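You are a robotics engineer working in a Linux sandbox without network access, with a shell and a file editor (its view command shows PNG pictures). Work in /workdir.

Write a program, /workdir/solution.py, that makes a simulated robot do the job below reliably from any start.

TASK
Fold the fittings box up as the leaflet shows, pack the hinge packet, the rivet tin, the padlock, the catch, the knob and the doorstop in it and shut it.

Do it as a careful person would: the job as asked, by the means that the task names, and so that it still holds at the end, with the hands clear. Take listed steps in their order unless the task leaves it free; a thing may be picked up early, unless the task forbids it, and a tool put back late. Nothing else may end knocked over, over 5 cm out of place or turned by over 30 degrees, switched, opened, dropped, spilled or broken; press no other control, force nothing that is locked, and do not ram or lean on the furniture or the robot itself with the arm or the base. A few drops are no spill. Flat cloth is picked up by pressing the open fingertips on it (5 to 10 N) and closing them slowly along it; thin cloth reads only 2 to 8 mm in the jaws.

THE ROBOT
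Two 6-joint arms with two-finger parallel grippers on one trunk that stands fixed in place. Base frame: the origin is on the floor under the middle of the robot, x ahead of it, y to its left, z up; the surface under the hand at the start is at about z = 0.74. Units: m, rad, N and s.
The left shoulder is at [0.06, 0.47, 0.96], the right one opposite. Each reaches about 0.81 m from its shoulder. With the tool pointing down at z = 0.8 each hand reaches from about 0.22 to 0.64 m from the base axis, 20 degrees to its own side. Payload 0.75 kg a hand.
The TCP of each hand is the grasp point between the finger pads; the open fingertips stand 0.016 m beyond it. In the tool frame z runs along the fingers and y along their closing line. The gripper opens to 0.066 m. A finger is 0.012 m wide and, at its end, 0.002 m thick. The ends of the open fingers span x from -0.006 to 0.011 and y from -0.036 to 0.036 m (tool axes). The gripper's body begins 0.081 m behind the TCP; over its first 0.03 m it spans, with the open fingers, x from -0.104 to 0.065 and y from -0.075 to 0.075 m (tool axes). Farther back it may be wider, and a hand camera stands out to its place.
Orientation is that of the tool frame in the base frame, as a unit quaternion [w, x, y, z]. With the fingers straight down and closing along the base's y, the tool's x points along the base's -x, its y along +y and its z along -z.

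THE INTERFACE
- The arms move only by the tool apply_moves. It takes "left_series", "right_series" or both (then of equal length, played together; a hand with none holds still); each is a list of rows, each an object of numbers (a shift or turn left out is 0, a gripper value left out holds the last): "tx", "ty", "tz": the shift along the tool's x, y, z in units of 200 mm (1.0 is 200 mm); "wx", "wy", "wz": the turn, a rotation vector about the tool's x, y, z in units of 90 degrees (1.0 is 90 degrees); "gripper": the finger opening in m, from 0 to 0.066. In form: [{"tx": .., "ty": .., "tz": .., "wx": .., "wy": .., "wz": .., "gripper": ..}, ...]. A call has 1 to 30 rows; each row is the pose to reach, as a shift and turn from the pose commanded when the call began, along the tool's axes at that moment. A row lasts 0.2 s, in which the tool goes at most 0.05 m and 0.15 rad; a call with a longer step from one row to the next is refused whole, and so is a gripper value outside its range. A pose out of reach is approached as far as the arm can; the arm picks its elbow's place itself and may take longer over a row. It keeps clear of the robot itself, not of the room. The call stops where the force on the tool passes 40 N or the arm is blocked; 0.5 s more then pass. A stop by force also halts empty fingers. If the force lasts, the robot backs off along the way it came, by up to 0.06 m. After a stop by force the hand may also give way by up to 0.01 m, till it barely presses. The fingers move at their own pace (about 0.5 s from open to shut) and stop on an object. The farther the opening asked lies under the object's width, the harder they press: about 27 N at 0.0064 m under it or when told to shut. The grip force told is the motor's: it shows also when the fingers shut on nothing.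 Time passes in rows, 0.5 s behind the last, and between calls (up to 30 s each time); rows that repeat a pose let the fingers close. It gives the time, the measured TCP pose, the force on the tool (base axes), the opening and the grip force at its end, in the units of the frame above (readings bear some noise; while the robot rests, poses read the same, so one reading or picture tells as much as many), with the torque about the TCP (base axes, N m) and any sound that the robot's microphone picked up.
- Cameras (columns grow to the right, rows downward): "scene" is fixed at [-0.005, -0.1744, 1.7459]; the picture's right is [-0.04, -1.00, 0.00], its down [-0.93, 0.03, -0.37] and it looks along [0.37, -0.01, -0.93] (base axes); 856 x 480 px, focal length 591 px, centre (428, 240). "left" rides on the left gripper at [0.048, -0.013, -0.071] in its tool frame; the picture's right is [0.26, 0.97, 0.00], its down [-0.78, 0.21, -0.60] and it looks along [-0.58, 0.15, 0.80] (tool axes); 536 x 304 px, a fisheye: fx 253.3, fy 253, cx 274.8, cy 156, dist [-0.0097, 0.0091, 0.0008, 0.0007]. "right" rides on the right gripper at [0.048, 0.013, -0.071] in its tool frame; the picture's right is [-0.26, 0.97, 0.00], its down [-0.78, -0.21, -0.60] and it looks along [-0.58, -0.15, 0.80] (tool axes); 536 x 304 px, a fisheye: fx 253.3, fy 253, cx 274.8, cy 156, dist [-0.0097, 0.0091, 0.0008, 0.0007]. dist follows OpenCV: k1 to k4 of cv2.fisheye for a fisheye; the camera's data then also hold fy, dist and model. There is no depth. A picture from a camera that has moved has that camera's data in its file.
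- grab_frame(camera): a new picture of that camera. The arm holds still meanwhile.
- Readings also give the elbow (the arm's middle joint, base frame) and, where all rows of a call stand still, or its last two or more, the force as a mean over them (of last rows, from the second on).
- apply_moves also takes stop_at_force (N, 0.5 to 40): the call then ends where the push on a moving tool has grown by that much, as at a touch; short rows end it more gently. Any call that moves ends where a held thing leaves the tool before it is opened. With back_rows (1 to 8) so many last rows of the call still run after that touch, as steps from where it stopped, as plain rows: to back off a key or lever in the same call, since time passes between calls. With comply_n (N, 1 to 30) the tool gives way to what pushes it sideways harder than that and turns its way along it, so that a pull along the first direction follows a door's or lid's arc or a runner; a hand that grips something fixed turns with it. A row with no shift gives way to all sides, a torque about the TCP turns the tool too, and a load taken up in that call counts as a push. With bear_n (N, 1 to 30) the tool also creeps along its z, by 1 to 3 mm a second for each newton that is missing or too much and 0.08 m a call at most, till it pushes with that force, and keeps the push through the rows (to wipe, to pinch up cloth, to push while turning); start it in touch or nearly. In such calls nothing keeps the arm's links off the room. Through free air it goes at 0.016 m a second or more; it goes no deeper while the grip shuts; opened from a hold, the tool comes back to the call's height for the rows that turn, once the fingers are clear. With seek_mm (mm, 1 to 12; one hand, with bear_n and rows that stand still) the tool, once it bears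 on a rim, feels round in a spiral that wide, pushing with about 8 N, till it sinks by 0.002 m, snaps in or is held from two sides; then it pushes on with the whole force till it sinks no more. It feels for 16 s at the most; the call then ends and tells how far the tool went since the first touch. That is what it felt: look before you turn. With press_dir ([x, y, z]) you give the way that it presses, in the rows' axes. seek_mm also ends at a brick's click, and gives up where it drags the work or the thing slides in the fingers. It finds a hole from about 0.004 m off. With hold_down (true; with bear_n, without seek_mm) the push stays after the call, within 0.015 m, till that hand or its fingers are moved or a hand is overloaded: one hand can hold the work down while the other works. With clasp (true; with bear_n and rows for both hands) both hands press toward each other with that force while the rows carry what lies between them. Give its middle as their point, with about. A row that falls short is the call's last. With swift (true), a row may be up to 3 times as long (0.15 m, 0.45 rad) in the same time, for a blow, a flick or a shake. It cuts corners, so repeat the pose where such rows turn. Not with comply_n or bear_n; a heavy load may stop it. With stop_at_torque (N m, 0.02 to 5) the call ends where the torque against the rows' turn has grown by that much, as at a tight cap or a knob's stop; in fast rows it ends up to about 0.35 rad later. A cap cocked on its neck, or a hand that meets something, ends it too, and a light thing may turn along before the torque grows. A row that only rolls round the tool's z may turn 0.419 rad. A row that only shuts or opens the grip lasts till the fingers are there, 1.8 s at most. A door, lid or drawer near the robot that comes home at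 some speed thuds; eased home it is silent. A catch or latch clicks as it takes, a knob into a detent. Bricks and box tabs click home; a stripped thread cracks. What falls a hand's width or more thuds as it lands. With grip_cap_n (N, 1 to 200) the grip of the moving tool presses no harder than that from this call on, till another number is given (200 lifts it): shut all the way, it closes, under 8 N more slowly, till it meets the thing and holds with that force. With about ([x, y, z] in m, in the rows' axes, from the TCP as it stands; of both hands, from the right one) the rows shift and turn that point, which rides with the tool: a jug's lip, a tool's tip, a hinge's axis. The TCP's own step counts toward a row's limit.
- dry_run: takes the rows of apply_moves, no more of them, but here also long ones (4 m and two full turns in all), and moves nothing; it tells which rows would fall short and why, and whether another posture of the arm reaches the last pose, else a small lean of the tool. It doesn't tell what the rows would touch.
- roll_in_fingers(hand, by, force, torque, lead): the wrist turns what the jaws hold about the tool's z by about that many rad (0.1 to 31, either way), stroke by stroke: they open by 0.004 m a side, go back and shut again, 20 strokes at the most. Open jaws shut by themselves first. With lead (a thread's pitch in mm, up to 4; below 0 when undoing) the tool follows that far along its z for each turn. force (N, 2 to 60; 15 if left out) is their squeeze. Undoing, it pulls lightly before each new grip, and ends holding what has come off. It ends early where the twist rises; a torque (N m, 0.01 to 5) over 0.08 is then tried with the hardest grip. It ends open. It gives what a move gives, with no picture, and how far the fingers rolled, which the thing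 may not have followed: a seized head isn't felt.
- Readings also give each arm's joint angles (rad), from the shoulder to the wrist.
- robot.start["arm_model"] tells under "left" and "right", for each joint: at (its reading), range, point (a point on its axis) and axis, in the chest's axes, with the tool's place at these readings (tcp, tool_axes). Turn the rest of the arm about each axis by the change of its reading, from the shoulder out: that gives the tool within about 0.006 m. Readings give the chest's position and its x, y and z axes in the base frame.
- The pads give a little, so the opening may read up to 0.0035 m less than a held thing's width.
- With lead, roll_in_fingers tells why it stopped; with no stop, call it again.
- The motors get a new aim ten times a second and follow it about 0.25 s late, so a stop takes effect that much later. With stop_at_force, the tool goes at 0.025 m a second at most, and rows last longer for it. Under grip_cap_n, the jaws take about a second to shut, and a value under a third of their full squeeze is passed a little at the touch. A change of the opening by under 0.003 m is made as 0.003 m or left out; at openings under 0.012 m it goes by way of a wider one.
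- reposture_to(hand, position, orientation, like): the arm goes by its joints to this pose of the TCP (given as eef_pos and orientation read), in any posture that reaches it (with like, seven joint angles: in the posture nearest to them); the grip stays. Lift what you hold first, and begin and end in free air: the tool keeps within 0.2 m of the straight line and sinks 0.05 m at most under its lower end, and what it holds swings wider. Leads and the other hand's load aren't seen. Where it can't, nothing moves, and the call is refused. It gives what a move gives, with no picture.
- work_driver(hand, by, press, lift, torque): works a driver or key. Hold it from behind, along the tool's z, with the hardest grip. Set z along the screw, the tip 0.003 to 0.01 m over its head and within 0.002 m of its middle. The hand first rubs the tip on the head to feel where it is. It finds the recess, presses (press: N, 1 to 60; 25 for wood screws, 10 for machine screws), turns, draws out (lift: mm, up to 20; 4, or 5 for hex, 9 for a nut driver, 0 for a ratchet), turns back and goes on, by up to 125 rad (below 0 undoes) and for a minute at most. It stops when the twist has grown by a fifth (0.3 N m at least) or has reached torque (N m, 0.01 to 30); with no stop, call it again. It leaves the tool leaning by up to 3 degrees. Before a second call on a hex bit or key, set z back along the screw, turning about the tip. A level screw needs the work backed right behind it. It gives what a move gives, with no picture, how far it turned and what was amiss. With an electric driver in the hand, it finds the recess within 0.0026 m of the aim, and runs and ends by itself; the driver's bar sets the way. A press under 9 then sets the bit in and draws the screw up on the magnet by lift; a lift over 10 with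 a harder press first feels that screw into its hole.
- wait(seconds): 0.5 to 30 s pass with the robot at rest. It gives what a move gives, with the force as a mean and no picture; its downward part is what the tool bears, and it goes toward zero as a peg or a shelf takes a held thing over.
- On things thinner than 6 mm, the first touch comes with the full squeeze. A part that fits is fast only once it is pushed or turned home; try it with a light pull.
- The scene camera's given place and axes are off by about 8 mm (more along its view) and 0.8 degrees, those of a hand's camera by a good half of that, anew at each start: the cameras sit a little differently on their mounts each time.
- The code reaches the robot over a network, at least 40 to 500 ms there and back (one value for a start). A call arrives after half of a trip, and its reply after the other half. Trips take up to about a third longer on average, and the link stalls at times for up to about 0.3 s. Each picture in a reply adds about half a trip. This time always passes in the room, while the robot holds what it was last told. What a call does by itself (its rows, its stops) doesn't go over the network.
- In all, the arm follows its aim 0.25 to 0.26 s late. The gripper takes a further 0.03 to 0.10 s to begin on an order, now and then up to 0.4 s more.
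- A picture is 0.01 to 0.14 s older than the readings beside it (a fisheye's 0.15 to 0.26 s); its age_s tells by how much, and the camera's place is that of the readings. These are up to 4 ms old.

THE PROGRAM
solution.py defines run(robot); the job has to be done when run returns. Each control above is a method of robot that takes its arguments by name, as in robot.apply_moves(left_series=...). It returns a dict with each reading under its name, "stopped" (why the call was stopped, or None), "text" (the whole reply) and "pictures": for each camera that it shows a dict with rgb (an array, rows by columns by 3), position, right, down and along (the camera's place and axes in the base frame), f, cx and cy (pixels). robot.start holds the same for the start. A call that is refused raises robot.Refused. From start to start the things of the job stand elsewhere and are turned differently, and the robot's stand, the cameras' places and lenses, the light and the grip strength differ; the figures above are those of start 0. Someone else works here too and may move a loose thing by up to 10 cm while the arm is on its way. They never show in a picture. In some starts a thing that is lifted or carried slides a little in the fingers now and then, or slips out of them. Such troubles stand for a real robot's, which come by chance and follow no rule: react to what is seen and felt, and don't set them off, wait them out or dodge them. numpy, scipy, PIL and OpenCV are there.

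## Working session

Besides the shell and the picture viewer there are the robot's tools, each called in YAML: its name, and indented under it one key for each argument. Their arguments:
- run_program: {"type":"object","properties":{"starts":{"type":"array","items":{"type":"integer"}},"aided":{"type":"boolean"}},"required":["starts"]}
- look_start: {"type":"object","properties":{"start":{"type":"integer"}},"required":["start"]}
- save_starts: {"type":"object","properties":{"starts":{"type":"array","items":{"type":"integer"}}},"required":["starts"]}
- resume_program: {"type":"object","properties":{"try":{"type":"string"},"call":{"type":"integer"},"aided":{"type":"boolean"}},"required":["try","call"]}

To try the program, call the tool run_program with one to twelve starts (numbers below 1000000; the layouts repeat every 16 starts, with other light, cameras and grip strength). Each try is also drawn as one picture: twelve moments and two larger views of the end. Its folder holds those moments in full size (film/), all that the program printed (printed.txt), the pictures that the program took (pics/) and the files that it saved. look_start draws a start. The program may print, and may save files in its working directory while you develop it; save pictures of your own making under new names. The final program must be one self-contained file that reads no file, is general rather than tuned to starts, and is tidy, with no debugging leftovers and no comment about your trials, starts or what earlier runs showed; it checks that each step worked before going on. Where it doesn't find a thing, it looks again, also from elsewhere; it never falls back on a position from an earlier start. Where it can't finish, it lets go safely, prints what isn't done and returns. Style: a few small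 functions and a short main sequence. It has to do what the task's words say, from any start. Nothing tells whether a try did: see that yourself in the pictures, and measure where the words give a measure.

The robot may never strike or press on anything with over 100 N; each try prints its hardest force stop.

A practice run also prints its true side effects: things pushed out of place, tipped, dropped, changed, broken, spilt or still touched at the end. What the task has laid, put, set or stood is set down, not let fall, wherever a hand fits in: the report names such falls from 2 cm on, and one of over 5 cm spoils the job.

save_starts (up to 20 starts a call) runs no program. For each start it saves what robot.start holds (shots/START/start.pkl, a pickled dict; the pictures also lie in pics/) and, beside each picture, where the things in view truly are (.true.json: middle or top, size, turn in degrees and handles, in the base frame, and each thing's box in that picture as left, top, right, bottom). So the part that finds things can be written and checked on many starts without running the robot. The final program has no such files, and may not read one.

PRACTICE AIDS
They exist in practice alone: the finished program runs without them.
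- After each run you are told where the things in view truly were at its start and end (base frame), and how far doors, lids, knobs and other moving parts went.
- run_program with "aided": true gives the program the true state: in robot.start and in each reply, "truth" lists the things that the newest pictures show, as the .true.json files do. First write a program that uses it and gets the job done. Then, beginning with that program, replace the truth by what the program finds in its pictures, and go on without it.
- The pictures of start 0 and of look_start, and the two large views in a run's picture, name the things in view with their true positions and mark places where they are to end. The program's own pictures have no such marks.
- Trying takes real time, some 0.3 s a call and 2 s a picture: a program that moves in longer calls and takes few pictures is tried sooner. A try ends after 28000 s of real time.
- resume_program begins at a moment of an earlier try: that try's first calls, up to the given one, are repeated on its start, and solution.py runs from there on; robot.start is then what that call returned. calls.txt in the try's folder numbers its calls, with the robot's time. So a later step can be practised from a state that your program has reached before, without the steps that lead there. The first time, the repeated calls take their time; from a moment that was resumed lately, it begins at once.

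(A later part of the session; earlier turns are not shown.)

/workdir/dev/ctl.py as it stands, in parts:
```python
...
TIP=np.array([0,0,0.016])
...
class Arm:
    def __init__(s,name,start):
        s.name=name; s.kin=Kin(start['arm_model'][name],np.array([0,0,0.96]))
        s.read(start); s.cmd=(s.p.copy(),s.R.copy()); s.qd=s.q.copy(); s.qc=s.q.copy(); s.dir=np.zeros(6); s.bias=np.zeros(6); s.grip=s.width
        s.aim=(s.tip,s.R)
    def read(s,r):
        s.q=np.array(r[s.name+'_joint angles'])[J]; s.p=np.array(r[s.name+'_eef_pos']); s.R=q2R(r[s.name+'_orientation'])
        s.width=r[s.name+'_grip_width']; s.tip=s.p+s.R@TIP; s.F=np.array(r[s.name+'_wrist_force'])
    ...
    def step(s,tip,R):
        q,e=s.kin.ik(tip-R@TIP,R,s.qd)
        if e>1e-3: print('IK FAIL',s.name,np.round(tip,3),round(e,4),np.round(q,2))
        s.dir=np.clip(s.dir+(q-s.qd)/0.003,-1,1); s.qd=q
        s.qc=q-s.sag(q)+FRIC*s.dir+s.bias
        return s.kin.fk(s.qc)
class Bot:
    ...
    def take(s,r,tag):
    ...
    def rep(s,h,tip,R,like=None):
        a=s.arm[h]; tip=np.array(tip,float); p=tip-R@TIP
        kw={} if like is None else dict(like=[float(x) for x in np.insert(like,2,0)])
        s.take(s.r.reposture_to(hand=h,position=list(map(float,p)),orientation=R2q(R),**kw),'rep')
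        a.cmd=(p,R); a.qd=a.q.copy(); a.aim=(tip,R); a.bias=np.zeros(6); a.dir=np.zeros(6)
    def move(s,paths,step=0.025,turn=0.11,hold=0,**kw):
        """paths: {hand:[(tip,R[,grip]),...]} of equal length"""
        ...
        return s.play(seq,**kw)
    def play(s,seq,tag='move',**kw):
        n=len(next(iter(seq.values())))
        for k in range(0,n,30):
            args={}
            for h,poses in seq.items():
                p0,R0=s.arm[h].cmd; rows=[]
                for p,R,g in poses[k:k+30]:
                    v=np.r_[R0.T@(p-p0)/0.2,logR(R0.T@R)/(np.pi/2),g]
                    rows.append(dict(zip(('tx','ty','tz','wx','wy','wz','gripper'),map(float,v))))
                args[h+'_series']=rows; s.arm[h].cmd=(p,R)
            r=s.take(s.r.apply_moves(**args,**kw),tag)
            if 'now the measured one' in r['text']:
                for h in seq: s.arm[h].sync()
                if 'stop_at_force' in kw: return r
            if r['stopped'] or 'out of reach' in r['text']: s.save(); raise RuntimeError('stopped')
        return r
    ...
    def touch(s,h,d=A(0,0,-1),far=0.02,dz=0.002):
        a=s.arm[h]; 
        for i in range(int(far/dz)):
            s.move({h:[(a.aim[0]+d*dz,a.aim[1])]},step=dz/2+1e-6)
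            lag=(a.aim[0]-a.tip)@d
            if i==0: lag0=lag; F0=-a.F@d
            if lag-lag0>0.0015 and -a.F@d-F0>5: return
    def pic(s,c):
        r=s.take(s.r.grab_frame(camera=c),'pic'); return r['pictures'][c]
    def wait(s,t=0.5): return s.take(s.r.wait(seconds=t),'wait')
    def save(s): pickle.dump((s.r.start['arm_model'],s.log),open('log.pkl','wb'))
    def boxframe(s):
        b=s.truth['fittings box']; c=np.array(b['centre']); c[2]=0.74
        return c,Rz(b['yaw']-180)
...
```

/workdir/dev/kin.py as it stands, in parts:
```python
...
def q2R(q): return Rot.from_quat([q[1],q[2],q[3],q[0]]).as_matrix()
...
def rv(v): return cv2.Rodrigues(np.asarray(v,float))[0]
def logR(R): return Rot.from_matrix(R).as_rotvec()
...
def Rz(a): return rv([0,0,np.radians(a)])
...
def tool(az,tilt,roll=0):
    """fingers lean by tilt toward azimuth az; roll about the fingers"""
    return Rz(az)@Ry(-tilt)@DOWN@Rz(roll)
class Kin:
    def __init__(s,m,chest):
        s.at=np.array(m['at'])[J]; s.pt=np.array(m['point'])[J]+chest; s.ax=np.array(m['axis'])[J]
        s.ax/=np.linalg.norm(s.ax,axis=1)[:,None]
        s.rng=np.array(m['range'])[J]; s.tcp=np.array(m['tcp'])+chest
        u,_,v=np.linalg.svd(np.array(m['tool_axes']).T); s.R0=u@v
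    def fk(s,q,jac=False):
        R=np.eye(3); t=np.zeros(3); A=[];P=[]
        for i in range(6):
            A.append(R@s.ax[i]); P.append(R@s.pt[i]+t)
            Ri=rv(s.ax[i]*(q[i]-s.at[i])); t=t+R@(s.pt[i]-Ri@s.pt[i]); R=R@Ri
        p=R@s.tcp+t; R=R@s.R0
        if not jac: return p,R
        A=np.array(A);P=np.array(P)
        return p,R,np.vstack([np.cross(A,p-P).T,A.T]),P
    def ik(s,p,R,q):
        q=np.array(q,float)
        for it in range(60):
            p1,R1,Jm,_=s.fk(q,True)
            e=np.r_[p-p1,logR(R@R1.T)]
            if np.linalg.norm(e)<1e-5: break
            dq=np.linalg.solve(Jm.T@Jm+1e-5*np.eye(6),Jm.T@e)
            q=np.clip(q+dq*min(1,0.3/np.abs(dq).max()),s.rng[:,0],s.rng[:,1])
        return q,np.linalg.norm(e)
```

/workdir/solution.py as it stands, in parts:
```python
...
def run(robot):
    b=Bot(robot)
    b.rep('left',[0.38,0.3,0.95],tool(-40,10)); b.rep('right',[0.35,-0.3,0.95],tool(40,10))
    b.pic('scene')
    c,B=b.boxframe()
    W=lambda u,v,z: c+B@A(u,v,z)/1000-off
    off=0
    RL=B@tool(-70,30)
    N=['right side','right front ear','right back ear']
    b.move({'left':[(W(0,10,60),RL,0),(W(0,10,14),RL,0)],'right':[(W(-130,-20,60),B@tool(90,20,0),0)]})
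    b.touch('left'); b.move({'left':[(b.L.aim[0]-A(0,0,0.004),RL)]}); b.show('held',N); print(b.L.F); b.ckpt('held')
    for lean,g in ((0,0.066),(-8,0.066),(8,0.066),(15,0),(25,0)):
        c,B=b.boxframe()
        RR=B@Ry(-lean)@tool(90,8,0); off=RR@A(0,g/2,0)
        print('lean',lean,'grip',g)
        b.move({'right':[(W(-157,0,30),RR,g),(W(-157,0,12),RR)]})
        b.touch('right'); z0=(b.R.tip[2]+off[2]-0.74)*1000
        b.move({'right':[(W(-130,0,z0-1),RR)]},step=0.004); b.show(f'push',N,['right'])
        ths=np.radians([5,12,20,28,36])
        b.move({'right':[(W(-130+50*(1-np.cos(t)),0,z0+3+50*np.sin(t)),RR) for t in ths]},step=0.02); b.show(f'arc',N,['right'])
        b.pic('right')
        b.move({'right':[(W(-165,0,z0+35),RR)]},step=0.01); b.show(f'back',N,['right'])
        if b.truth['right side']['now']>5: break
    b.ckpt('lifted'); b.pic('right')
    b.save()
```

View /workdir/tmp/a.png

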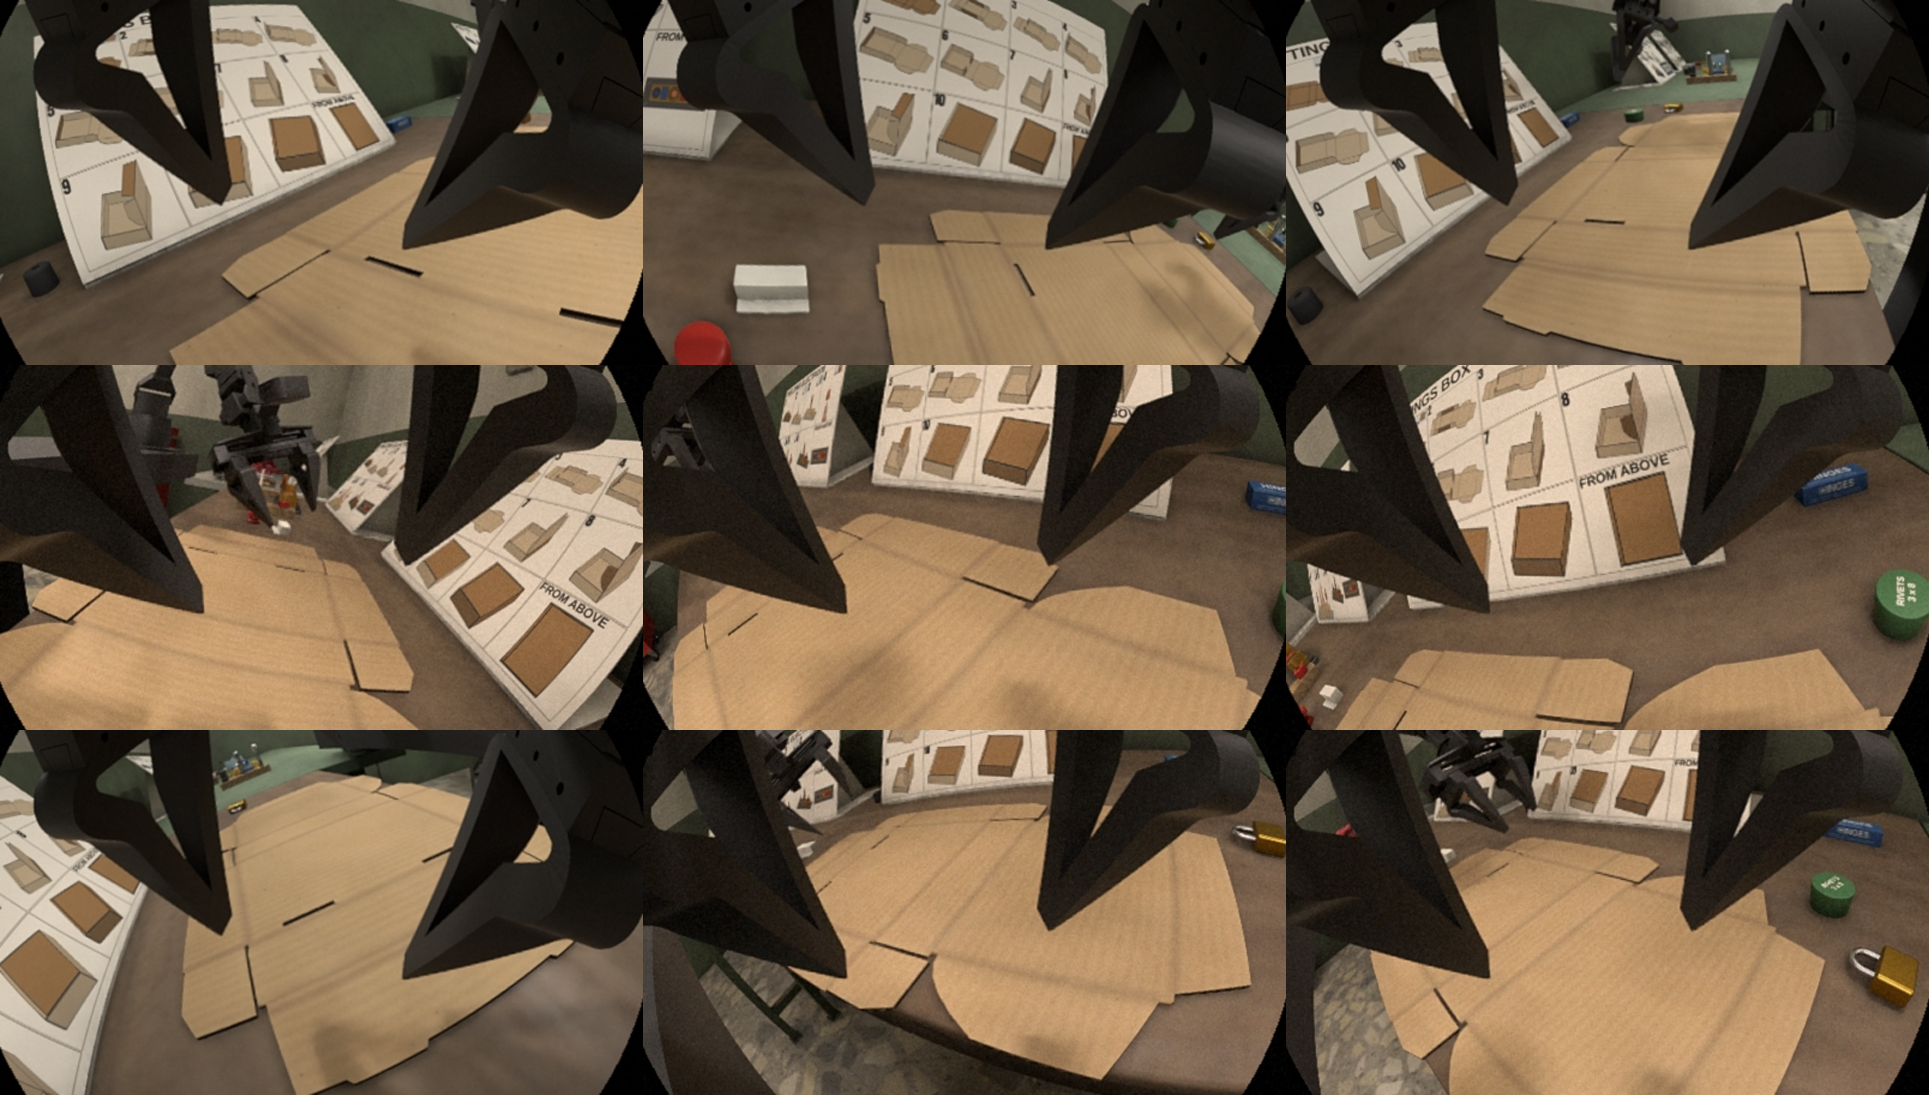

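```bash
cd /workdir; cat > dev/vis.py <<'EOF'
from kin import *
def A(*v): return np.array(v,float)
TH=0.003
def mirror(half): return half+[(-u,v) for u,v in half[::-1]]
def flip(poly,su,sv): 
    p=[(u*su,v*sv) for u,v in poly]; return p if su*sv>0 else p[::-1]
EAR=[(99,70.7),(146,70.7),(146,110),(136,129.5),(99,129.5)]
WING=[(92.3,-131),(92.3,-257),(136,-241),(136,-178),(112,-143),(101,-134)]
SIDE=[(96.4,-70.7),(148,-70.7),(148,70.7),(96.4,70.7)]
SLOT=[(35,65.3),(35,69.7),(72,69.7),(72,65.3)]
# name: parent, hinge point, hinge axis, outline (counter-clockwise)
PANELS={'base':(None,(0,0),(1,0),mirror([(96.4,-74.1),(96.4,74.1)])),
 'front':('base',(0,74.1),(1,0),mirror([(96,74.1),(96,125.2)])),
 'top':('front',(0,125.2),(1,0),mirror([(94,125.2),(94,131.9)])),
 'inner':('top',(0,131.9),(1,0),mirror([(94,131.9),(91.5,180),(71,180),(69,183),(38,183),(36,180)])),
 'back':('base',(0,-74.1),(-1,0),mirror([(96,-125),(96,-74.1)])),
 'lid':('back',(0,-125),(-1,0),mirror([(92.3,-263.3),(92.3,-125)])),
 'flap':('lid',(0,-263.3),(-1,0),mirror([(76,-306),(88,-263.3)]))}
for s,n in((1,'far'),(-1,'near')):
    PANELS[n]=('base',(96.4*s,0),(0,-s),flip(SIDE,s,1))
    PANELS[n+'_fear']=(n,(0,70.7),(1,0),flip(EAR,s,1))
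    PANELS[n+'_bear']=(n,(0,-70.7),(-1,0),flip(EAR,s,-1))
    PANELS[n+'_wing']=('lid',(92.3*s,0),(0,-s),flip(WING,s,1))
NAMES=list(PANELS)
TRUE={'front':'front wall','top':'wall top','inner':'inner wall','back':'back wall','lid':'lid','flap':'lid flap','far':'left side','near':'right side','far_fear':'left front ear','near_fear':'right front ear','far_bear':'left back ear','near_bear':'right back ear','far_wing':'left lid wing','near_wing':'right lid wing'}
def inside(poly,pts):
    x,y=pts[:,0,None],pts[:,1,None]; a=poly; b=np.roll(poly,-1,0)
    with np.errstate(divide='ignore',invalid='ignore'):
        return (((a[:,1]>y)!=(b[:,1]>y))&(x<a[:,0]+(y-a[:,1])*(b[:,0]-a[:,0])/(b[:,1]-a[:,1]))).sum(1)%2==1
POLY={n:np.array(p[3],float)/1000 for n,p in PANELS.items()}
def cut_edges(gap=0.004):
    P=[];T=[];I=[];S=[]
    for i,n in enumerate(NAMES):
        loops=[POLY[n]]+([np.array(flip(SLOT,s,1))/1000 for s in(1,-1)] if n=='base' else [])
        for li,poly in enumerate(loops):
            for si,(a,b) in enumerate(zip(poly,np.roll(poly,-1,0))):
                L=np.linalg.norm(b-a); m=int(L/gap)
                if m<2: continue
                t=(b-a)/L; p=a+(b-a)*((np.arange(m)+0.5)/m)[:,None]
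                out=p+A(t[1],-t[0])*0.0003
                free=~np.any([inside(POLY[k],out) for k in NAMES if k!=n],0)
                P+=list(p[free]); T+=[t]*free.sum(); I+=[i]*free.sum(); S+=[(n,li,si)]*free.sum()
    return np.c_[P,np.zeros(len(P))],np.c_[T,np.zeros(len(P))],np.array(I),S
EP,ET,EI,ES=cut_edges()
def frames(ang):
    """each panel's place in the box frame (origin: middle of the base, half way through the card)"""
    F={}
    for n,(par,pt,ax,_) in PANELS.items():
        if par is None: F[n]=(np.eye(3),np.zeros(3)); continue
        R=rv(A(*ax,0)*np.radians(ang.get(n,0))); p=A(*pt,0)/1000; R0,t0=F[par]
        F[n]=(R0@R,t0+R0@(p-R@p))
    return np.array([F[n][0] for n in NAMES]),np.array([F[n][1] for n in NAMES])
class Cam:
    def __init__(s,pic):
        s.pic=pic; s.rgb=pic['rgb']; s.pos=np.array(pic['position'],float)
        u,_,v=np.linalg.svd(np.array([pic['right'],pic['down'],pic['along']],float).T); s.R=u@v
        s.f=A(pic['f'],pic.get('fy',pic['f'])); s.c=A(pic['cx'],pic['cy'])-0.5; s.k=pic.get('dist')
        g=s.rgb.astype(np.float32); s.log=cv2.GaussianBlur(np.log(g[...,0]*0.55+g[...,1]*0.45+12),(0,0),0.7)
        s.ok=np.ones(s.log.shape,np.uint8)
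    def px(s,X):
        if s.k is None: return X[...,:2]/np.maximum(X[...,2:],1e-3)*s.f+s.c
        r=np.linalg.norm(X[...,:2],axis=-1,keepdims=True)+1e-12; t=np.arctan2(r,X[...,2:]); k=s.k; t2=t*t
        return X[...,:2]/r*t*(1+t2*(k[0]+t2*(k[1]+t2*(k[2]+t2*k[3]))))*s.f+s.c
    def ray(s,uv):
        m=(np.asarray(uv,float)-s.c)/s.f
        if s.k is None: d=np.concatenate([m,np.ones_like(m[...,:1])],-1); return d/np.linalg.norm(d,axis=-1,keepdims=True)
        r=np.linalg.norm(m,axis=-1,keepdims=True)+1e-12; t=r.copy(); k=s.k
        for i in range(6): t2=t*t; t=r/(1+t2*(k[0]+t2*(k[1]+t2*(k[2]+t2*k[3]))))
        return np.concatenate([m/r*np.sin(t),np.cos(t)],-1)
    def sample(s,img,uv,mode=cv2.INTER_LINEAR):
        uv=uv.astype(np.float32)
        if uv.ndim==2: return cv2.remap(img,uv[None,:,0],uv[None,:,1],mode)[0]
        return cv2.remap(img,uv[...,0],uv[...,1],mode)
def visible(ang,eye):
    """the cut edges of the faces that the eye (box frame) sees"""
    R,t=frames(ang); e=np.einsum('kji,kj->ki',R,eye-t); side=np.sign(e[:,2])
    loc=EP+np.outer(side[EI],A(0,0,TH/2)); X=np.einsum('nij,nj->ni',R[EI],loc)+t[EI]
    see=np.abs(e[EI,2])>0.12*np.linalg.norm(X-eye,axis=1)
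    for k,n in enumerate(NAMES):
        l=(X-t[k])@R[k]; h=side[k]*TH/2; across=(EI!=k)&((l[:,2]-h)*side[k]<-0.0005)&see
        if across.any():
            l=l[across]; hit=l+(e[k]-l)*((h-l[:,2])/(e[k,2]-l[:,2]))[:,None]
            see[np.flatnonzero(across)[inside(POLY[n],hit)]]=False
    idx=np.flatnonzero(see); return idx,loc[idx]
def place(ang,idx,loc):
    R,t=frames(ang); return np.einsum('nij,nj->ni',R[EI[idx]],loc)+t[EI[idx]]
def profiles(cam,uv,nrm,reach,w=1.0):
    k=np.arange(-reach-2,reach+2.01,0.5); g=uv[:,None]+nrm[:,None]*k[None,:,None]; tan=nrm[:,None,::-1]*A(-1,1)
    v=sum(cam.sample(cam.log,g+tan*d) for d in(-1.2,0,1.2))/3; ok=cam.sample(cam.ok,g,cv2.INTER_NEAREST)>0
    s=(v[:,2:-6]+v[:,3:-5]-v[:,5:-3]-v[:,6:-2])/2
    return k[4:-4],np.where(ok[:,:-8]&ok[:,8:],s,0)
def peaks(k,s):
    a,b,c=s[:,:-2],s[:,1:-1],s[:,2:]
    pk=(b>=a)&(b>c)&(b>0.035)&(a!=0)&(c!=0)
    off=k[1:-1]+0.25*(a-c)/np.minimum(a-2*b+c,-1e-6)
    return np.where(pk,off,0),np.where(pk,np.minimum(b,0.2)/0.2,0)
def anneal(model,x,sig,cam_of,scales):
    """model(x)-> (project(x)->uv, normals); fits x to edges"""
def fit_cam(cam,R,p,ang,scales=(24,16,10,6,4,2.5,1.5,1),prior=(0.02,0.1),free=()):
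    """R,p: camera's axes and place in the box frame"""
    R0,p0=R,p; x=np.zeros(6+len(free)); sig=np.r_[[prior[0]]*3,[prior[1]]*3,[15]*len(free)]
    def state(x): return R0@rv(x[3:6]),p0+x[:3],{**ang,**{n:ang.get(n,0)+d for n,d in zip(free,x[6:])}}
    def proj(x,idx,loc):
        R,p,a=state(x); return cam.px((place(a,idx,loc)-p)@R)
    for sc in scales:
        R,p,a=state(x); idx,loc=visible(a,p); uv=proj(x,idx,loc)
        keep=cam.sample(cam.ok,uv,cv2.INTER_NEAREST)>0; idx,loc,uv=idx[keep],loc[keep],uv[keep]
        d=proj(x,idx,loc+ET[idx]*1e-4)-uv; nrm=d[:,::-1]*A(1,-1); nrm/=np.linalg.norm(nrm,axis=1,keepdims=True)
        out=proj(x,idx,loc+ET[idx][:,[1,0,2]]*A(1,-1,0)*1e-4)-uv; nrm*=np.sign((out*nrm).sum(1))[:,None]
        dens=np.minimum(np.linalg.norm(d,axis=1)*40/3,1)
        Jm=np.stack([((proj(x+np.eye(len(x))[j]*sig[j]*1e-3,idx,loc)-uv)*nrm).sum(1)*1e3 for j in range(len(x))],1)
        off,st=peaks(*profiles(cam,uv,nrm,int(2*sc+2))); dx=np.zeros(len(x))
        for it in range(5):
            r=off-(Jm@dx)[:,None]; w=st**2*np.exp(-0.5*(r/sc)**2); W=w.sum(1); m=(w*off).sum(1)/(W+1e-9)
            wt=W/(W+0.25)*dens/(sc**2*2)
            H=Jm.T@(Jm*wt[:,None])+np.eye(len(x)); dx=np.linalg.solve(H,Jm.T@(wt*m)-x/sig)
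        x=x+dx*sig
    res=m-Jm@dx; good=W>0.2
    return state(x)+(dict(idx=idx,loc=loc,uv=uv,nrm=nrm,res=res,good=good,sd=np.sqrt(np.diag(np.linalg.inv(H)))*sig,scale=np.abs((out*nrm).sum(1))/1e-4),)
def loadpic(f):
    d=json.load(open(f[:-3]+'json')); d['rgb']=cv2.imread(f)[...,::-1].copy(); return d
def dark_mask(cam):
    g=cv2.GaussianBlur(cam.rgb.astype(np.float32),(0,0),1.5); top=np.percentile(g[...,0],85)
    m=(g[...,0]<0.28*top).astype(np.uint8); m=cv2.morphologyEx(m,cv2.MORPH_OPEN,np.ones((9,9),np.uint8))
    cam.ok=1-cv2.dilate(m,np.ones((7,7),np.uint8))
def draw(cam,info,k=2):
    im=cv2.resize(cam.rgb[...,::-1],None,fx=k,fy=k,interpolation=cv2.INTER_CUBIC).copy()
    for p,g in zip(info['uv'],info['good']): cv2.circle(im,tuple(((p+0.5)*k-0.5).round().astype(int).tolist()),1,(0,255,0) if g else(0,0,255),-1)
    return im
EOF
cat > tmp/fit1.py <<'EOF'
import sys,glob,pickle,collections; sys.path.insert(0,'/workdir/dev')
from vis import *
c=A(0.391,0.016,0.7415); B=Rz(-2.1)
ims=[]; RES=collections.defaultdict(list); out=[]
for f in sorted(glob.glob('runs/003_start15/pics/*t.png')):
    cam=Cam(loadpic(f)); dark_mask(cam); t=time.time()
    R,p,a,info=fit_cam(cam,B.T@cam.R,B.T@(cam.pos-c),{})
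    R,p,a,info=fit_cam(cam,R,p,{},scales=(6,3,1.5,1))
    g=info['good']
    print(f[-13:],g.sum(),len(g),np.round(np.sqrt(np.mean(info['res'][g]**2)),2),'dp',np.round(1000*(B@p+c-cam.pos),1),'dr',np.round(np.degrees(logR(B@R@cam.R.T)),2),np.round(info['sd'][:3]*1000,1),round(time.time()-t,2))
    ims.append(draw(cam,info,1.2))
    if g.mean()>0.5:
        for i,r,s in zip(info['idx'][g],info['res'][g],info['scale'][g]): RES[ES[i]].append((r/s*1000,s**2))
cv2.imwrite('tmp/a.png',np.vstack([np.hstack(ims[i:i+3]) for i in (2,5,8)]))
EOF
python3 tmp/fit1.py
```

```text
/000_left.png 292 312 0.38 dp [-0.5  5.   6.3] dr [0.57 1.54 0.96] [2.9 1.3 1.8] 0.05
000_right.png 69 70 0.16 dp [-1.6 -1.8  1.4] dr [ 1.44 -1.02 -2.69] [14.1 15.  18.5] 0.04
/006_left.png 152 155 0.56 dp [2.4 9.7 2.2] dr [ 0.38 -0.55  2.43] [1.2 0.9 0.6] 0.04
007_right.png 293 324 0.49 dp [ 6.7 -1.6 -3.8] dr [ 2.27  2.06 -2.79] [1.  0.5 0.5] 0.05
/018_left.png 249 269 0.42 dp [-3.5  5.7  2.6] dr [0.05 2.46 0.69] [1.6 0.6 1.2] 0.05
019_right.png 298 308 0.48 dp [ 2.  -2.5 -2.5] dr [ 1.47  1.99 -3.27] [0.8 0.6 0.6] 0.05
/029_left.png 331 359 0.48 dp [-1.2  6.9  2.2] dr [-0.59  2.3   0.59] [0.8 0.4 0.4] 0.06
030_right.png 220 226 0.47 dp [ 0.4 -3.5 -4. ] dr [ 2.09  0.89 -2.73] [1.1 0.6 0.9] 0.05
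/041_left.png 281 313 0.39 dp [2.4 1.3 3.4] dr [-1.9 -0.4  1. ] [1.6 0.6 1. ] 0.06
042_right.png 251 277 0.43 dp [ 5.3 -6.3 -5.8] dr [ 2.06  1.79 -2.68] [1.1 0.9 0.7] 0.06
/053_left.png 329 363 0.47 dp [4.3 9.2 3.2] dr [-0.04  2.06  0.56] [0.5 0.2 0.5] 0.06
054_right.png 306 352 0.55 dp [ 3.9 -4.  -3.7] dr [ 1.31  2.16 -3.44] [0.3 0.4 0.4] 0.06
/065_left.png 196 210 0.4 dp [-1.2 10.   3.6] dr [0.13 2.29 0.37] [1.1 0.9 0.8] 0.05
066_right.png 323 353 0.43 dp [ 4.8 -3.8 -4. ] dr [ 1.8   2.13 -3.04] [0.9 0.5 0.4] 0.06
/077_left.png 240 255 0.37 dp [-0.6 10.   3.8] dr [0.05 2.32 0.1 ] [1.3 1.  0.9] 0.05
078_right.png 354 367 0.43 dp [ 6.  -4.4 -2.5] dr [ 1.15  2.83 -3.03] [0.6 0.5 0.9] 0.06
090_right.png 257 298 0.43 dp [ 2.1  1.3 -1.8] dr [ 1.22  2.42 -2.76] [1.5 1.2 1.2] 0.06
094_right.png 275 288 0.43 dp [ 1.7  1.4 -0.9] dr [ 1.08  2.5  -2.82] [1.4 1.2 1. ] 0.06
097_right.png 258 286 0.44 dp [ 1.6  1.7 -0.8] dr [ 1.04  2.45 -2.85] [1.4 1.3 1. ] 0.05
101_right.png 269 291 0.43 dp [ 2.   1.3 -1.3] dr [ 1.16  2.44 -2.76] [1.4 1.2 1. ] 0.06
105_right.png 277 291 0.44 dp [ 1.7  1.4 -0.9] dr [ 1.11  2.45 -2.82] [1.4 1.2 1. ] 0.05
108_right.png 257 295 0.42 dp [ 2.   1.6 -1.6] dr [ 1.17  2.4  -2.77] [1.5 1.2 1.2] 0.05
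112_right.png 273 291 0.44 dp [ 1.9  1.2 -1.3] dr [ 1.13  2.47 -2.8 ] [1.4 1.2 1. ] 0.05
/113_left.png 248 265 0.39 dp [0.8 7.5 8.1] dr [0.8  2.31 1.07] [0.7 0.5 0.3] 0.05
```

View /workdir/tmp/a.png

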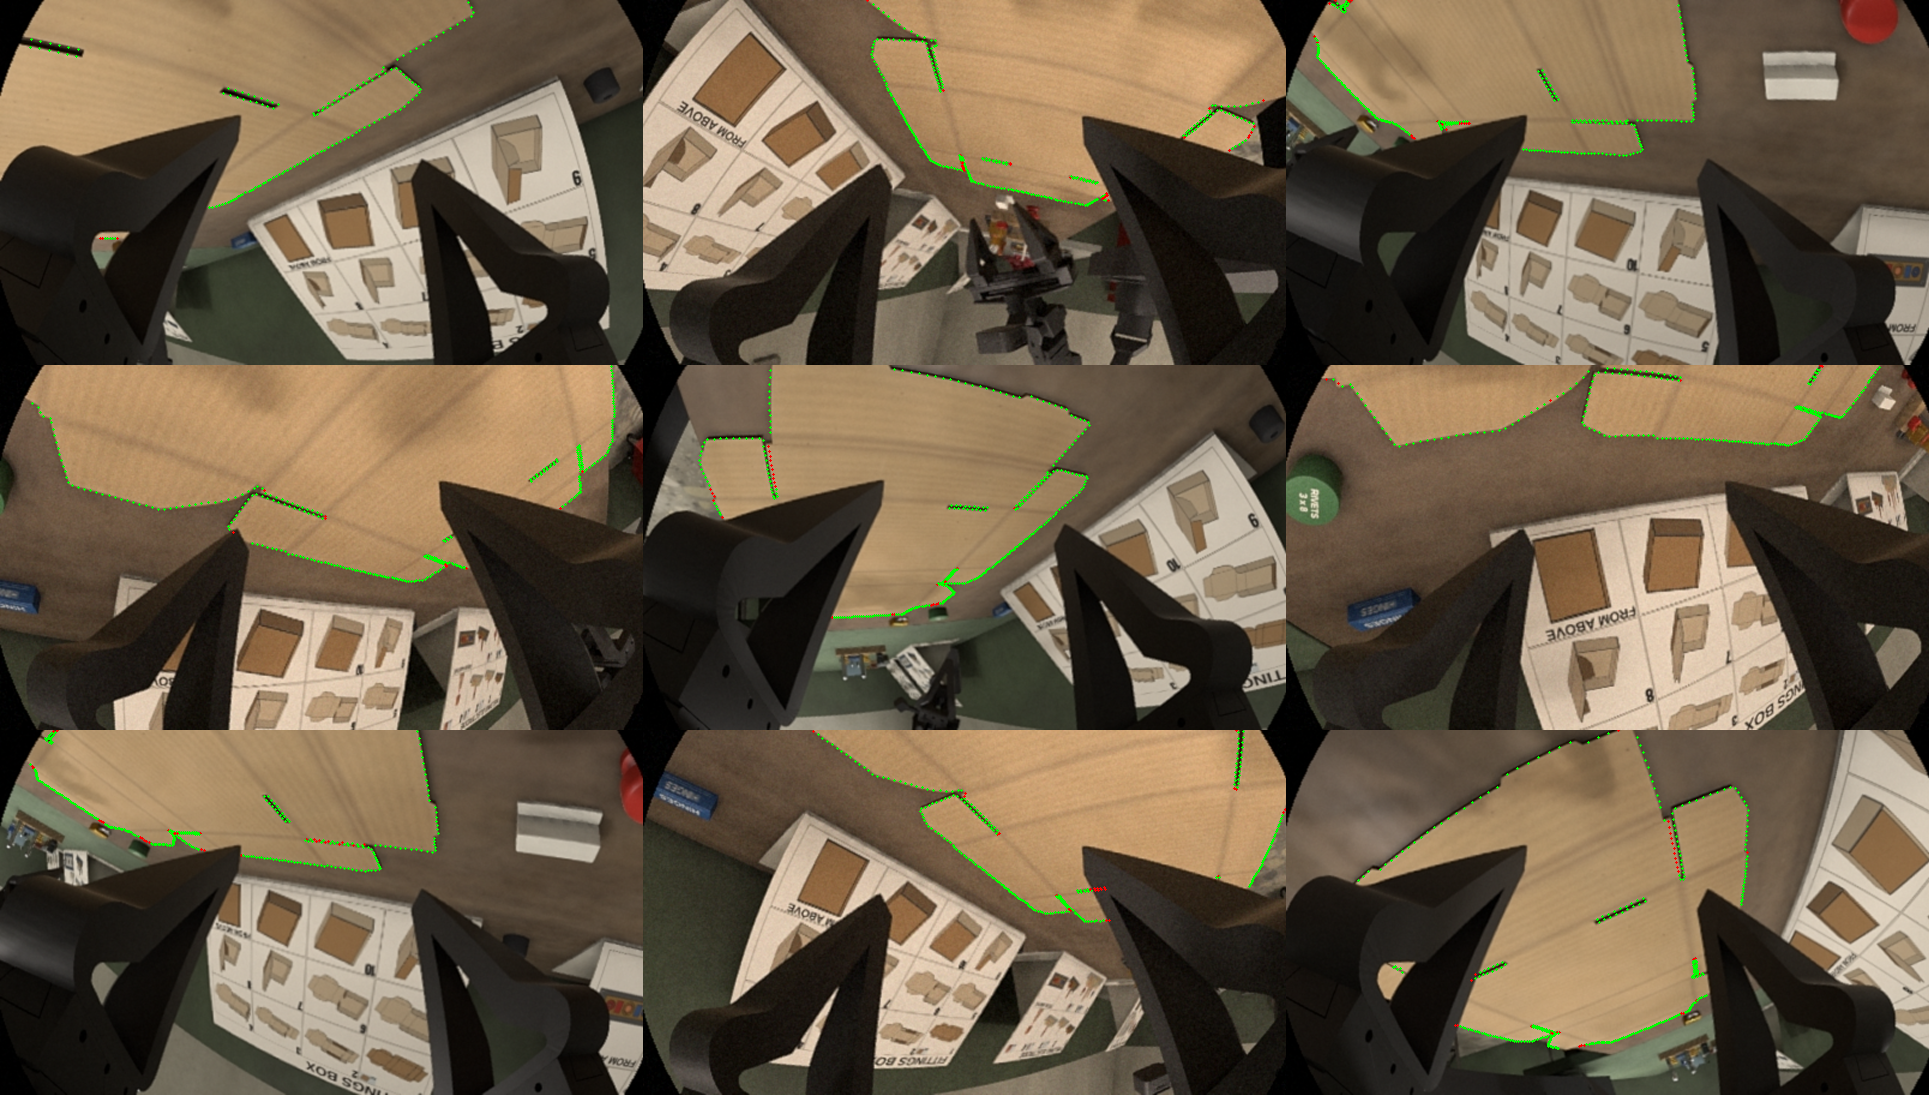

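```bash
cd /workdir; cat > tmp/fit2.py <<'EOF'
import sys,glob,pickle,collections; sys.path.insert(0,'/workdir/dev')
from vis import *
c=A(0.391,0.016,0.7415); B=Rz(-2.1)
res=0.00028; us=np.arange(0.16,0.02,-res); vs=np.arange(0.195,-0.32,-res); U,V=np.meshgrid(us,vs,indexing='ij')
acc=np.zeros(U.shape+(3,)); ww=np.zeros(U.shape); RES=collections.defaultdict(list)
for f in sorted(glob.glob('runs/003_start15/pics/*t.png')):
    cam=Cam(loadpic(f)); dark_mask(cam)
    R,p,a,info=fit_cam(cam,B.T@cam.R,B.T@(cam.pos-c),{})
    R,p,a,info=fit_cam(cam,R,p,{},scales=(6,3,1.5,1))
    g=info['good']
    if g.sum()<150: continue
    for i,r,s in zip(info['idx'][g],info['res'][g],info['scale'][g]):
        n=NAMES[EI[i]]; q=EP[i,:2]*1000; RES[ES[i]].append((r/s*1000,s**2,abs(q[0]),q[1]))
    for s in(1,-1):
        X=(np.stack([U*s,V,U*0+TH/2],-1)-p)@R; uv=cam.px(X); d=np.linalg.norm(X,axis=-1)
        w=(cam.sample(cv2.erode(cam.ok,np.ones((5,5))),uv,cv2.INTER_NEAREST)>0)*(p[2]/d**3)**3
        im=cam.sample(cam.rgb,uv,cv2.INTER_CUBIC).astype(float); im=im/np.percentile(cam.rgb[...,0],85)*200
        acc+=im*w[...,None]; ww+=w
o=(acc/(ww[...,None]+1e-9))[...,::-1].clip(0,255).astype(np.uint8).copy()
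for n,poly in list(POLY.items())+[('s',np.array(SLOT)/1000)]:
    for q in poly: cv2.circle(o,(int(round((0.195-q[1])/res)),int(round((0.16-q[0])/res))),2,(255,0,0),-1)
cv2.imwrite('tmp/a.png',o)
for k,v in sorted(RES.items()):
    if k[0].startswith('near'): continue
    k2=(k[0].replace('far','near'),)+k[1:]
    v=np.array(v); 
    print(k,len(v),'mean',np.round(np.average(v[:,0],weights=v[:,1]),2),'at',np.round(v[:,2:].mean(0)))
EOF
python3 tmp/fit2.py
```

```text
('back', 0, 0) 240 mean 0.2 at [  96. -100.]
('back', 0, 2) 116 mean 0.12 at [  96. -101.]
('back', 0, 3) 14 mean 0.98 at [  94. -125.]
('base', 0, 0) 29 mean -0.4 at [96.  7.]
('base', 0, 2) 18 mean 0.0 at [96. 24.]
('base', 1, 1) 171 mean 0.26 at [54. 70.]
('base', 1, 3) 170 mean -0.39 at [54. 65.]
('base', 2, 1) 114 mean -0.15 at [53. 70.]
('base', 2, 3) 119 mean -0.04 at [53. 65.]
('far', 0, 0) 10 mean 0.62 at [ 99. -71.]
('far', 0, 1) 703 mean -0.32 at [148.   2.]
('far', 0, 2) 14 mean -0.08 at [99. 71.]
('far_bear', 0, 0) 103 mean 0.19 at [ 117. -130.]
('far_bear', 0, 1) 54 mean -0.37 at [ 141. -120.]
('far_bear', 0, 2) 161 mean -0.27 at [146. -90.]
('far_bear', 0, 4) 256 mean -0.32 at [ 99. -99.]
('far_fear', 0, 1) 191 mean -0.17 at [146.  91.]
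('far_fear', 0, 2) 105 mean -0.07 at [141. 120.]
('far_fear', 0, 3) 176 mean 0.45 at [118. 130.]
('far_fear', 0, 4) 229 mean -1.11 at [99. 98.]
('far_wing', 0, 1) 93 mean 0.01 at [ 113. -249.]
('far_wing', 0, 2) 134 mean -0.58 at [ 136. -211.]
('far_wing', 0, 3) 94 mean 0.64 at [ 123. -159.]
('far_wing', 0, 4) 39 mean 0.52 at [ 106. -138.]
('far_wing', 0, 5) 25 mean -0.24 at [  97. -133.]
('flap', 0, 0) 86 mean -0.28 at [  82. -285.]
('flap', 0, 2) 76 mean -0.56 at [  82. -284.]
('flap', 0, 3) 286 mean 0.19 at [  37. -306.]
('front', 0, 0) 215 mean 0.37 at [ 96. 100.]
('front', 0, 1) 20 mean -0.19 at [ 94. 125.]
('front', 0, 2) 126 mean 0.73 at [ 96. 100.]
('inner', 0, 0) 250 mean -0.47 at [ 93. 156.]
('inner', 0, 1) 92 mean -0.04 at [ 81. 180.]
('inner', 0, 3) 115 mean -0.01 at [ 54. 183.]
('inner', 0, 5) 228 mean 0.09 at [ 18. 180.]
('inner', 0, 7) 75 mean -0.2 at [ 53. 183.]
('inner', 0, 9) 55 mean -0.54 at [ 81. 180.]
('inner', 0, 10) 143 mean -0.92 at [ 93. 156.]
('lid', 0, 0) 39 mean -0.16 at [  92. -182.]
('lid', 0, 2) 27 mean 0.23 at [  92. -177.]
('lid', 0, 3) 15 mean 0.93 at [  90. -263.]
```

View /workdir/tmp/a.png

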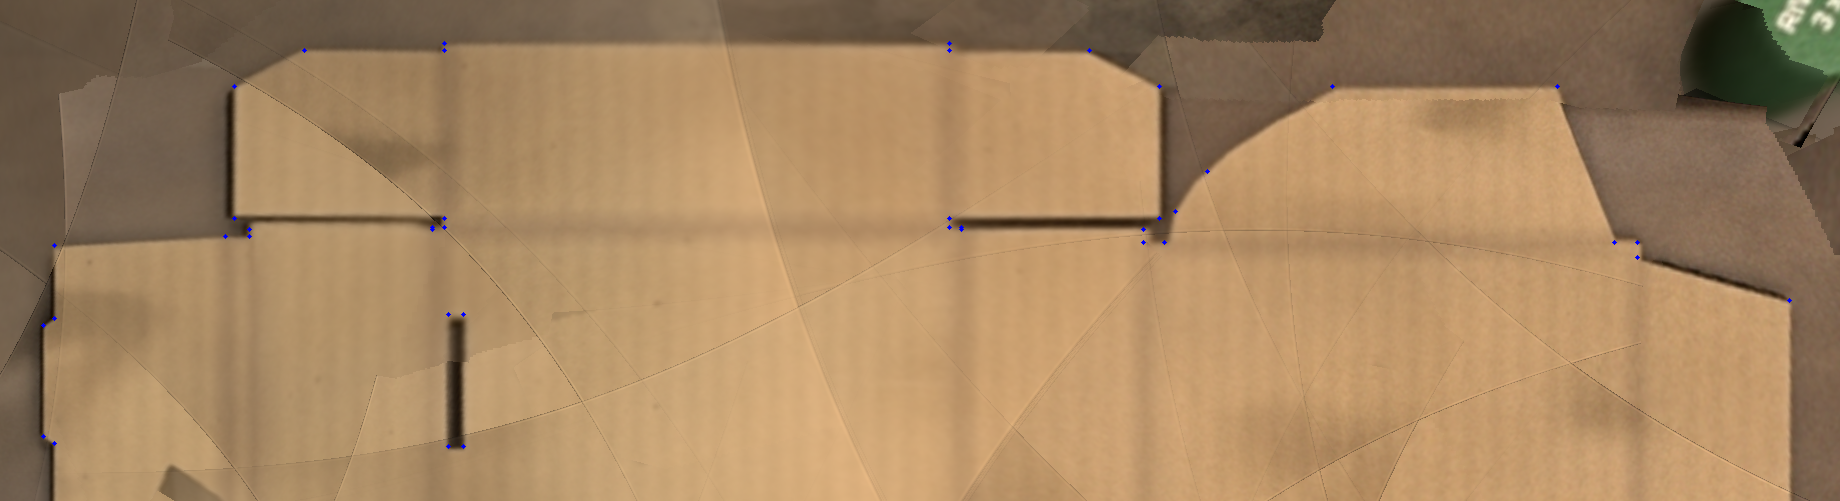

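```bash
cd /workdir; python3 - <<'EOF'
s=open('dev/vis.py').read()
s=s.replace("EAR=[(99,70.7),(146,70.7),(146,110),(136,129.5),(99,129.5)]","EAR=[(99.4,70.7),(145.9,70.7),(145.9,110),(136,129.7),(99.4,129.7)]")
s=s.replace("(136,-241),(136,-178),(112,-143),(101,-134)]","(135.5,-241),(135.5,-178),(121,-152.5),(112,-142.5),(101,-134)]")
s=s.replace("(148,-70.7),(148,70.7)","(147.8,-70.7),(147.8,70.7)")
s=s.replace("SLOT=[(35,65.3),(35,69.7),(72,69.7),(72,65.3)]","SLOT=[(35,65.2),(35,69.7),(71,69.7),(71,65.2)]")
s=s.replace("mirror([(96,74.1),(96,125.2)])","mirror([(97.7,74.1),(97.7,125.2)])").replace("mirror([(94,125.2),(94,131.9)])","mirror([(93.7,125.2),(93.7,131.9)])").replace("[(94,131.9),(91.5,180)","[(93.7,131.9),(90.8,180)")
s=s.replace("mirror([(96,-125),(96,-74.1)])","mirror([(96.3,-125),(96.3,-74.1)])").replace("(76,-306),(88,-263.3)","(75.7,-306.1),(87.7,-263.3)")
open('dev/vis.py','w').write(s)
s=open('dev/kin.py').read()
s=s[:s.index('class Kin')]+'''UPPER,FORE,HAND,BEND=0.30594,0.3,0.1997,0.1974
LIM=np.array([[-3.054,3.054],[-1.815,1.221],[0.035,3.106],[-3.054,3.054],[-1.832,2.199],[-3.054,3.054]])
def rot(i,a):
    c,s=np.cos(a),np.sin(a); R=np.eye(3); j,k=(i+1)%3,(i+2)%3; R[j,j]=R[k,k]=c; R[k,j]=s; R[j,k]=-s; return R
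CT=np.array([[0,0,1.],[0,1,0],[-1,0,0]])
class Kin:
    def __init__(s,name):
        s.M=np.diag([1,-1. if name=='left' else 1,1]); s.S=s.M@np.array([0.06,-0.47,0.96])
    def fk(s,q,full=False):
        Z=rot(2,q[0]); e=Z@rot(1,q[1]+BEND)[:,2]*UPPER; F=Z@rot(1,q[1]+q[2]-np.pi/2); w=e+F[:,0]*FORE
        F4=F@rot(0,q[3]); R=F4@rot(1,q[4])@rot(0,q[5])@CT; p=w+R[:,2]*HAND; M=s.M
        if not full: return s.S+M@p,M@R@M
        ax=np.array([[0,0,1],Z[:,1],Z[:,1],F[:,0],F4[:,1],R[:,2]]); pt=np.array([0*e,0*e,e,w,w,w])
        Jm=np.vstack([M@np.cross(ax,p-pt).T,np.linalg.det(M)*M@ax.T])
        return s.S+M@p,M@R@M,Jm,s.S+pt@M
    def ik(s,p,R,near=None):
        R=s.M@R@s.M; w=s.M@(p-s.S)-R[:,2]*HAND; d=np.linalg.norm(w); err=max(0,d-(UPPER+FORE-0.002)); d-=err
        q1=np.arctan2(w[1],w[0]); a=np.arctan2(np.hypot(w[0],w[1]),w[2])-np.arccos((UPPER**2+d*d-FORE**2)/(2*UPPER*d))
        q2=a-BEND; q3=np.pi-np.arccos((UPPER**2+FORE**2-d*d)/(2*UPPER*FORE))+BEND
        L=(rot(2,q1)@rot(1,q2+q3-np.pi/2)).T@R@CT.T
        q=np.array([q1,q2,q3,np.arctan2(L[1,0],-L[2,0]),np.arccos(np.clip(L[0,0],-1,1)),np.arctan2(L[0,1],L[0,2])])
        if near is not None:
            alt=q*[1,1,1,1,-1,1]+[0,0,0,np.pi,0,np.pi]; best=[]
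            for c in(q,alt):
                c=near+(c-near+np.pi)%(2*np.pi)-np.pi; best.append((np.abs(c-near).sum(),c))
            q=min(best,key=lambda t:t[0])[1]
        return q,err+max(0,(LIM[:,0]-q).max(),(q-LIM[:,1]).max())
'''
open('dev/kin.py','w').write(s)
s=open('dev/ctl.py').read()
s=s.replace("Kin(start['arm_model'][name],np.array([0,0,0.96]))","Kin(name)")
s=s.replace("""        s.dir=np.clip(s.dir+(q-s.qd)/0.003,-1,1); s.qd=q""","""        return s.stepq(q)
    def stepq(s,q):
        s.dir=np.clip(s.dir+(q-s.qd)/0.003,-1,1); s.qd=q""")
s=s.replace("    def play(s,seq","""    def movej(s,goals,hold=0):
        Q={}; n=1
        for h,w in goals.items():
            a=s.arm[h]; q,e=a.kin.ik(np.array(w[0])-w[1]@TIP,w[1]); assert e<1e-4,(h,q,e)
            Q[h]=(a.qd,q-a.qd); a.aim=(np.array(w[0],float),w[1])
            if len(w)>2: a.grip=w[2]
            P=[a.kin.fk(a.qd+(q-a.qd)*t) for t in np.linspace(0,1,13)]
            n=max([n]+[int(np.ceil(12*max(np.linalg.norm(x[0]-y[0])/0.03,np.linalg.norm(logR(x[1].T@y[1]))/0.11))) for x,y in zip(P,P[1:])]+[int(np.abs(q-a.qd).max()/0.2)])
        return s.play({h:[s.arm[h].stepq(q0+d*min(1,i/n))+(s.arm[h].grip,) for i in range(1,n+1+hold)] for h,(q0,d) in Q.items()})
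    def play(s,seq""")
s=s.replace("        r=s.take(s.r.grab_frame(camera=c),'pic'); return r['pictures'][c]","        r=s.take(s.r.grab_frame(camera=c),'pic'); s.log[-1]['cam']=c; return r['pictures'][c]")
open('dev/ctl.py','w').write(s)
EOF
cat > tmp/t.py <<'EOF'
import sys,pickle; sys.path.insert(0,'/workdir/dev')
from kin import *
am,log=pickle.load(open('runs/003_start15/log.pkl','rb'))
for h in('left','right'):
    K=Kin(h); E=[]
    for tag,cmd,r in log:
        q=np.array(r[h+'_joint angles'])[J]; p,R,Jm,_=K.fk(q,True); q2,e=K.ik(p,R,q)
        d=np.random.randn(6)*1e-5; p2,R2=K.fk(q+d)
        E.append(np.r_[(p-r[h+'_eef_pos'])*1000,np.degrees(logR(R@q2R(r[h+'_orientation']).T)),np.abs(q2-q).max(),np.abs(np.r_[p2-p,logR(R2@R.T)]-Jm@d).max()*1e5])
    print(h,np.round(np.mean(E,0),3),np.round(np.std(E,0),3))
EOF
python3 tmp/t.py
cat > solution.py <<'EOF'
import sys; sys.path.insert(0,'/workdir/dev')
from ctl import *
def run(robot):
    b=Bot(robot); rng=np.random.default_rng(int(robot.start['left_eef_pos'][0]*1e4))
    park={'left':(A(0.33,0.42,0.98),tool(-20,5)),'right':(A(0.33,-0.42,0.98),tool(20,5))}
    for h in park: b.rep(h,*park[h])
    b.pic('scene'); c,B=b.boxframe()
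    for h,sg in(('left',1),('right',-1)):
        a=b.arm[h]; n=0
        b.movej({h:(c+A(-0.04,sg*0.13,0.10),tool(-sg*50,10),0.066)})
        for g in(0.066,0.044,0.022,0):
            b.move({h:[a.aim+(g,)]},hold=3); b.pic(h)
        while n<12:
            tip=c+A(rng.uniform(-0.12,0.1),rng.uniform(-0.15,0.15),rng.uniform(0.05,0.12)); R=tool(-sg*rng.uniform(10,110),rng.uniform(0,50),rng.uniform(-90,90))
            q,e=a.kin.ik(tip-R@TIP,R); look=R@A(-0.58,0,0.8); hit=tip-look*(tip[2]+0.05-0.74)/look[2]
            if e>0 or q[4]<0.3 or q[2]<0.8 or abs(q[3])>1.7 or tip[0]<0.33 or tip[0]>0.53 or look[2]>-0.35 or np.linalg.norm(hit-c)>0.2 or (tip-R[:,2]*0.11)[0]<0.3: continue
            b.movej({h:(tip,R,0.066)},hold=1); b.pic(h); n+=1
        for R in (tool(-sg*60,25,0),tool(-sg*60,25,60)):
            b.movej({h:(c+A(-0.02,sg*0.1,0.07),R,0)}); b.move({h:[(c+A(-0.02,sg*0.1,0.017),R)]}); b.touch(h,far=0.03); b.pic(h); b.log[-1]['touch']=1
            b.move({h:[(c+A(-0.02,sg*0.1,0.07),R)]})
        b.movej({h:park[h]})
    b.save()
EOF
```

```text
left [ 0.226 -0.238 -0.153  0.041 -0.011 -0.043  0.     0.   ] [0.319 0.299 0.352 0.05  0.067 0.068 0.    0.   ]
right [ 0.298  0.152 -0.159 -0.046 -0.008  0.045  0.     0.   ] [0.258 0.288 0.346 0.061 0.064 0.065 0.    0.   ]
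```

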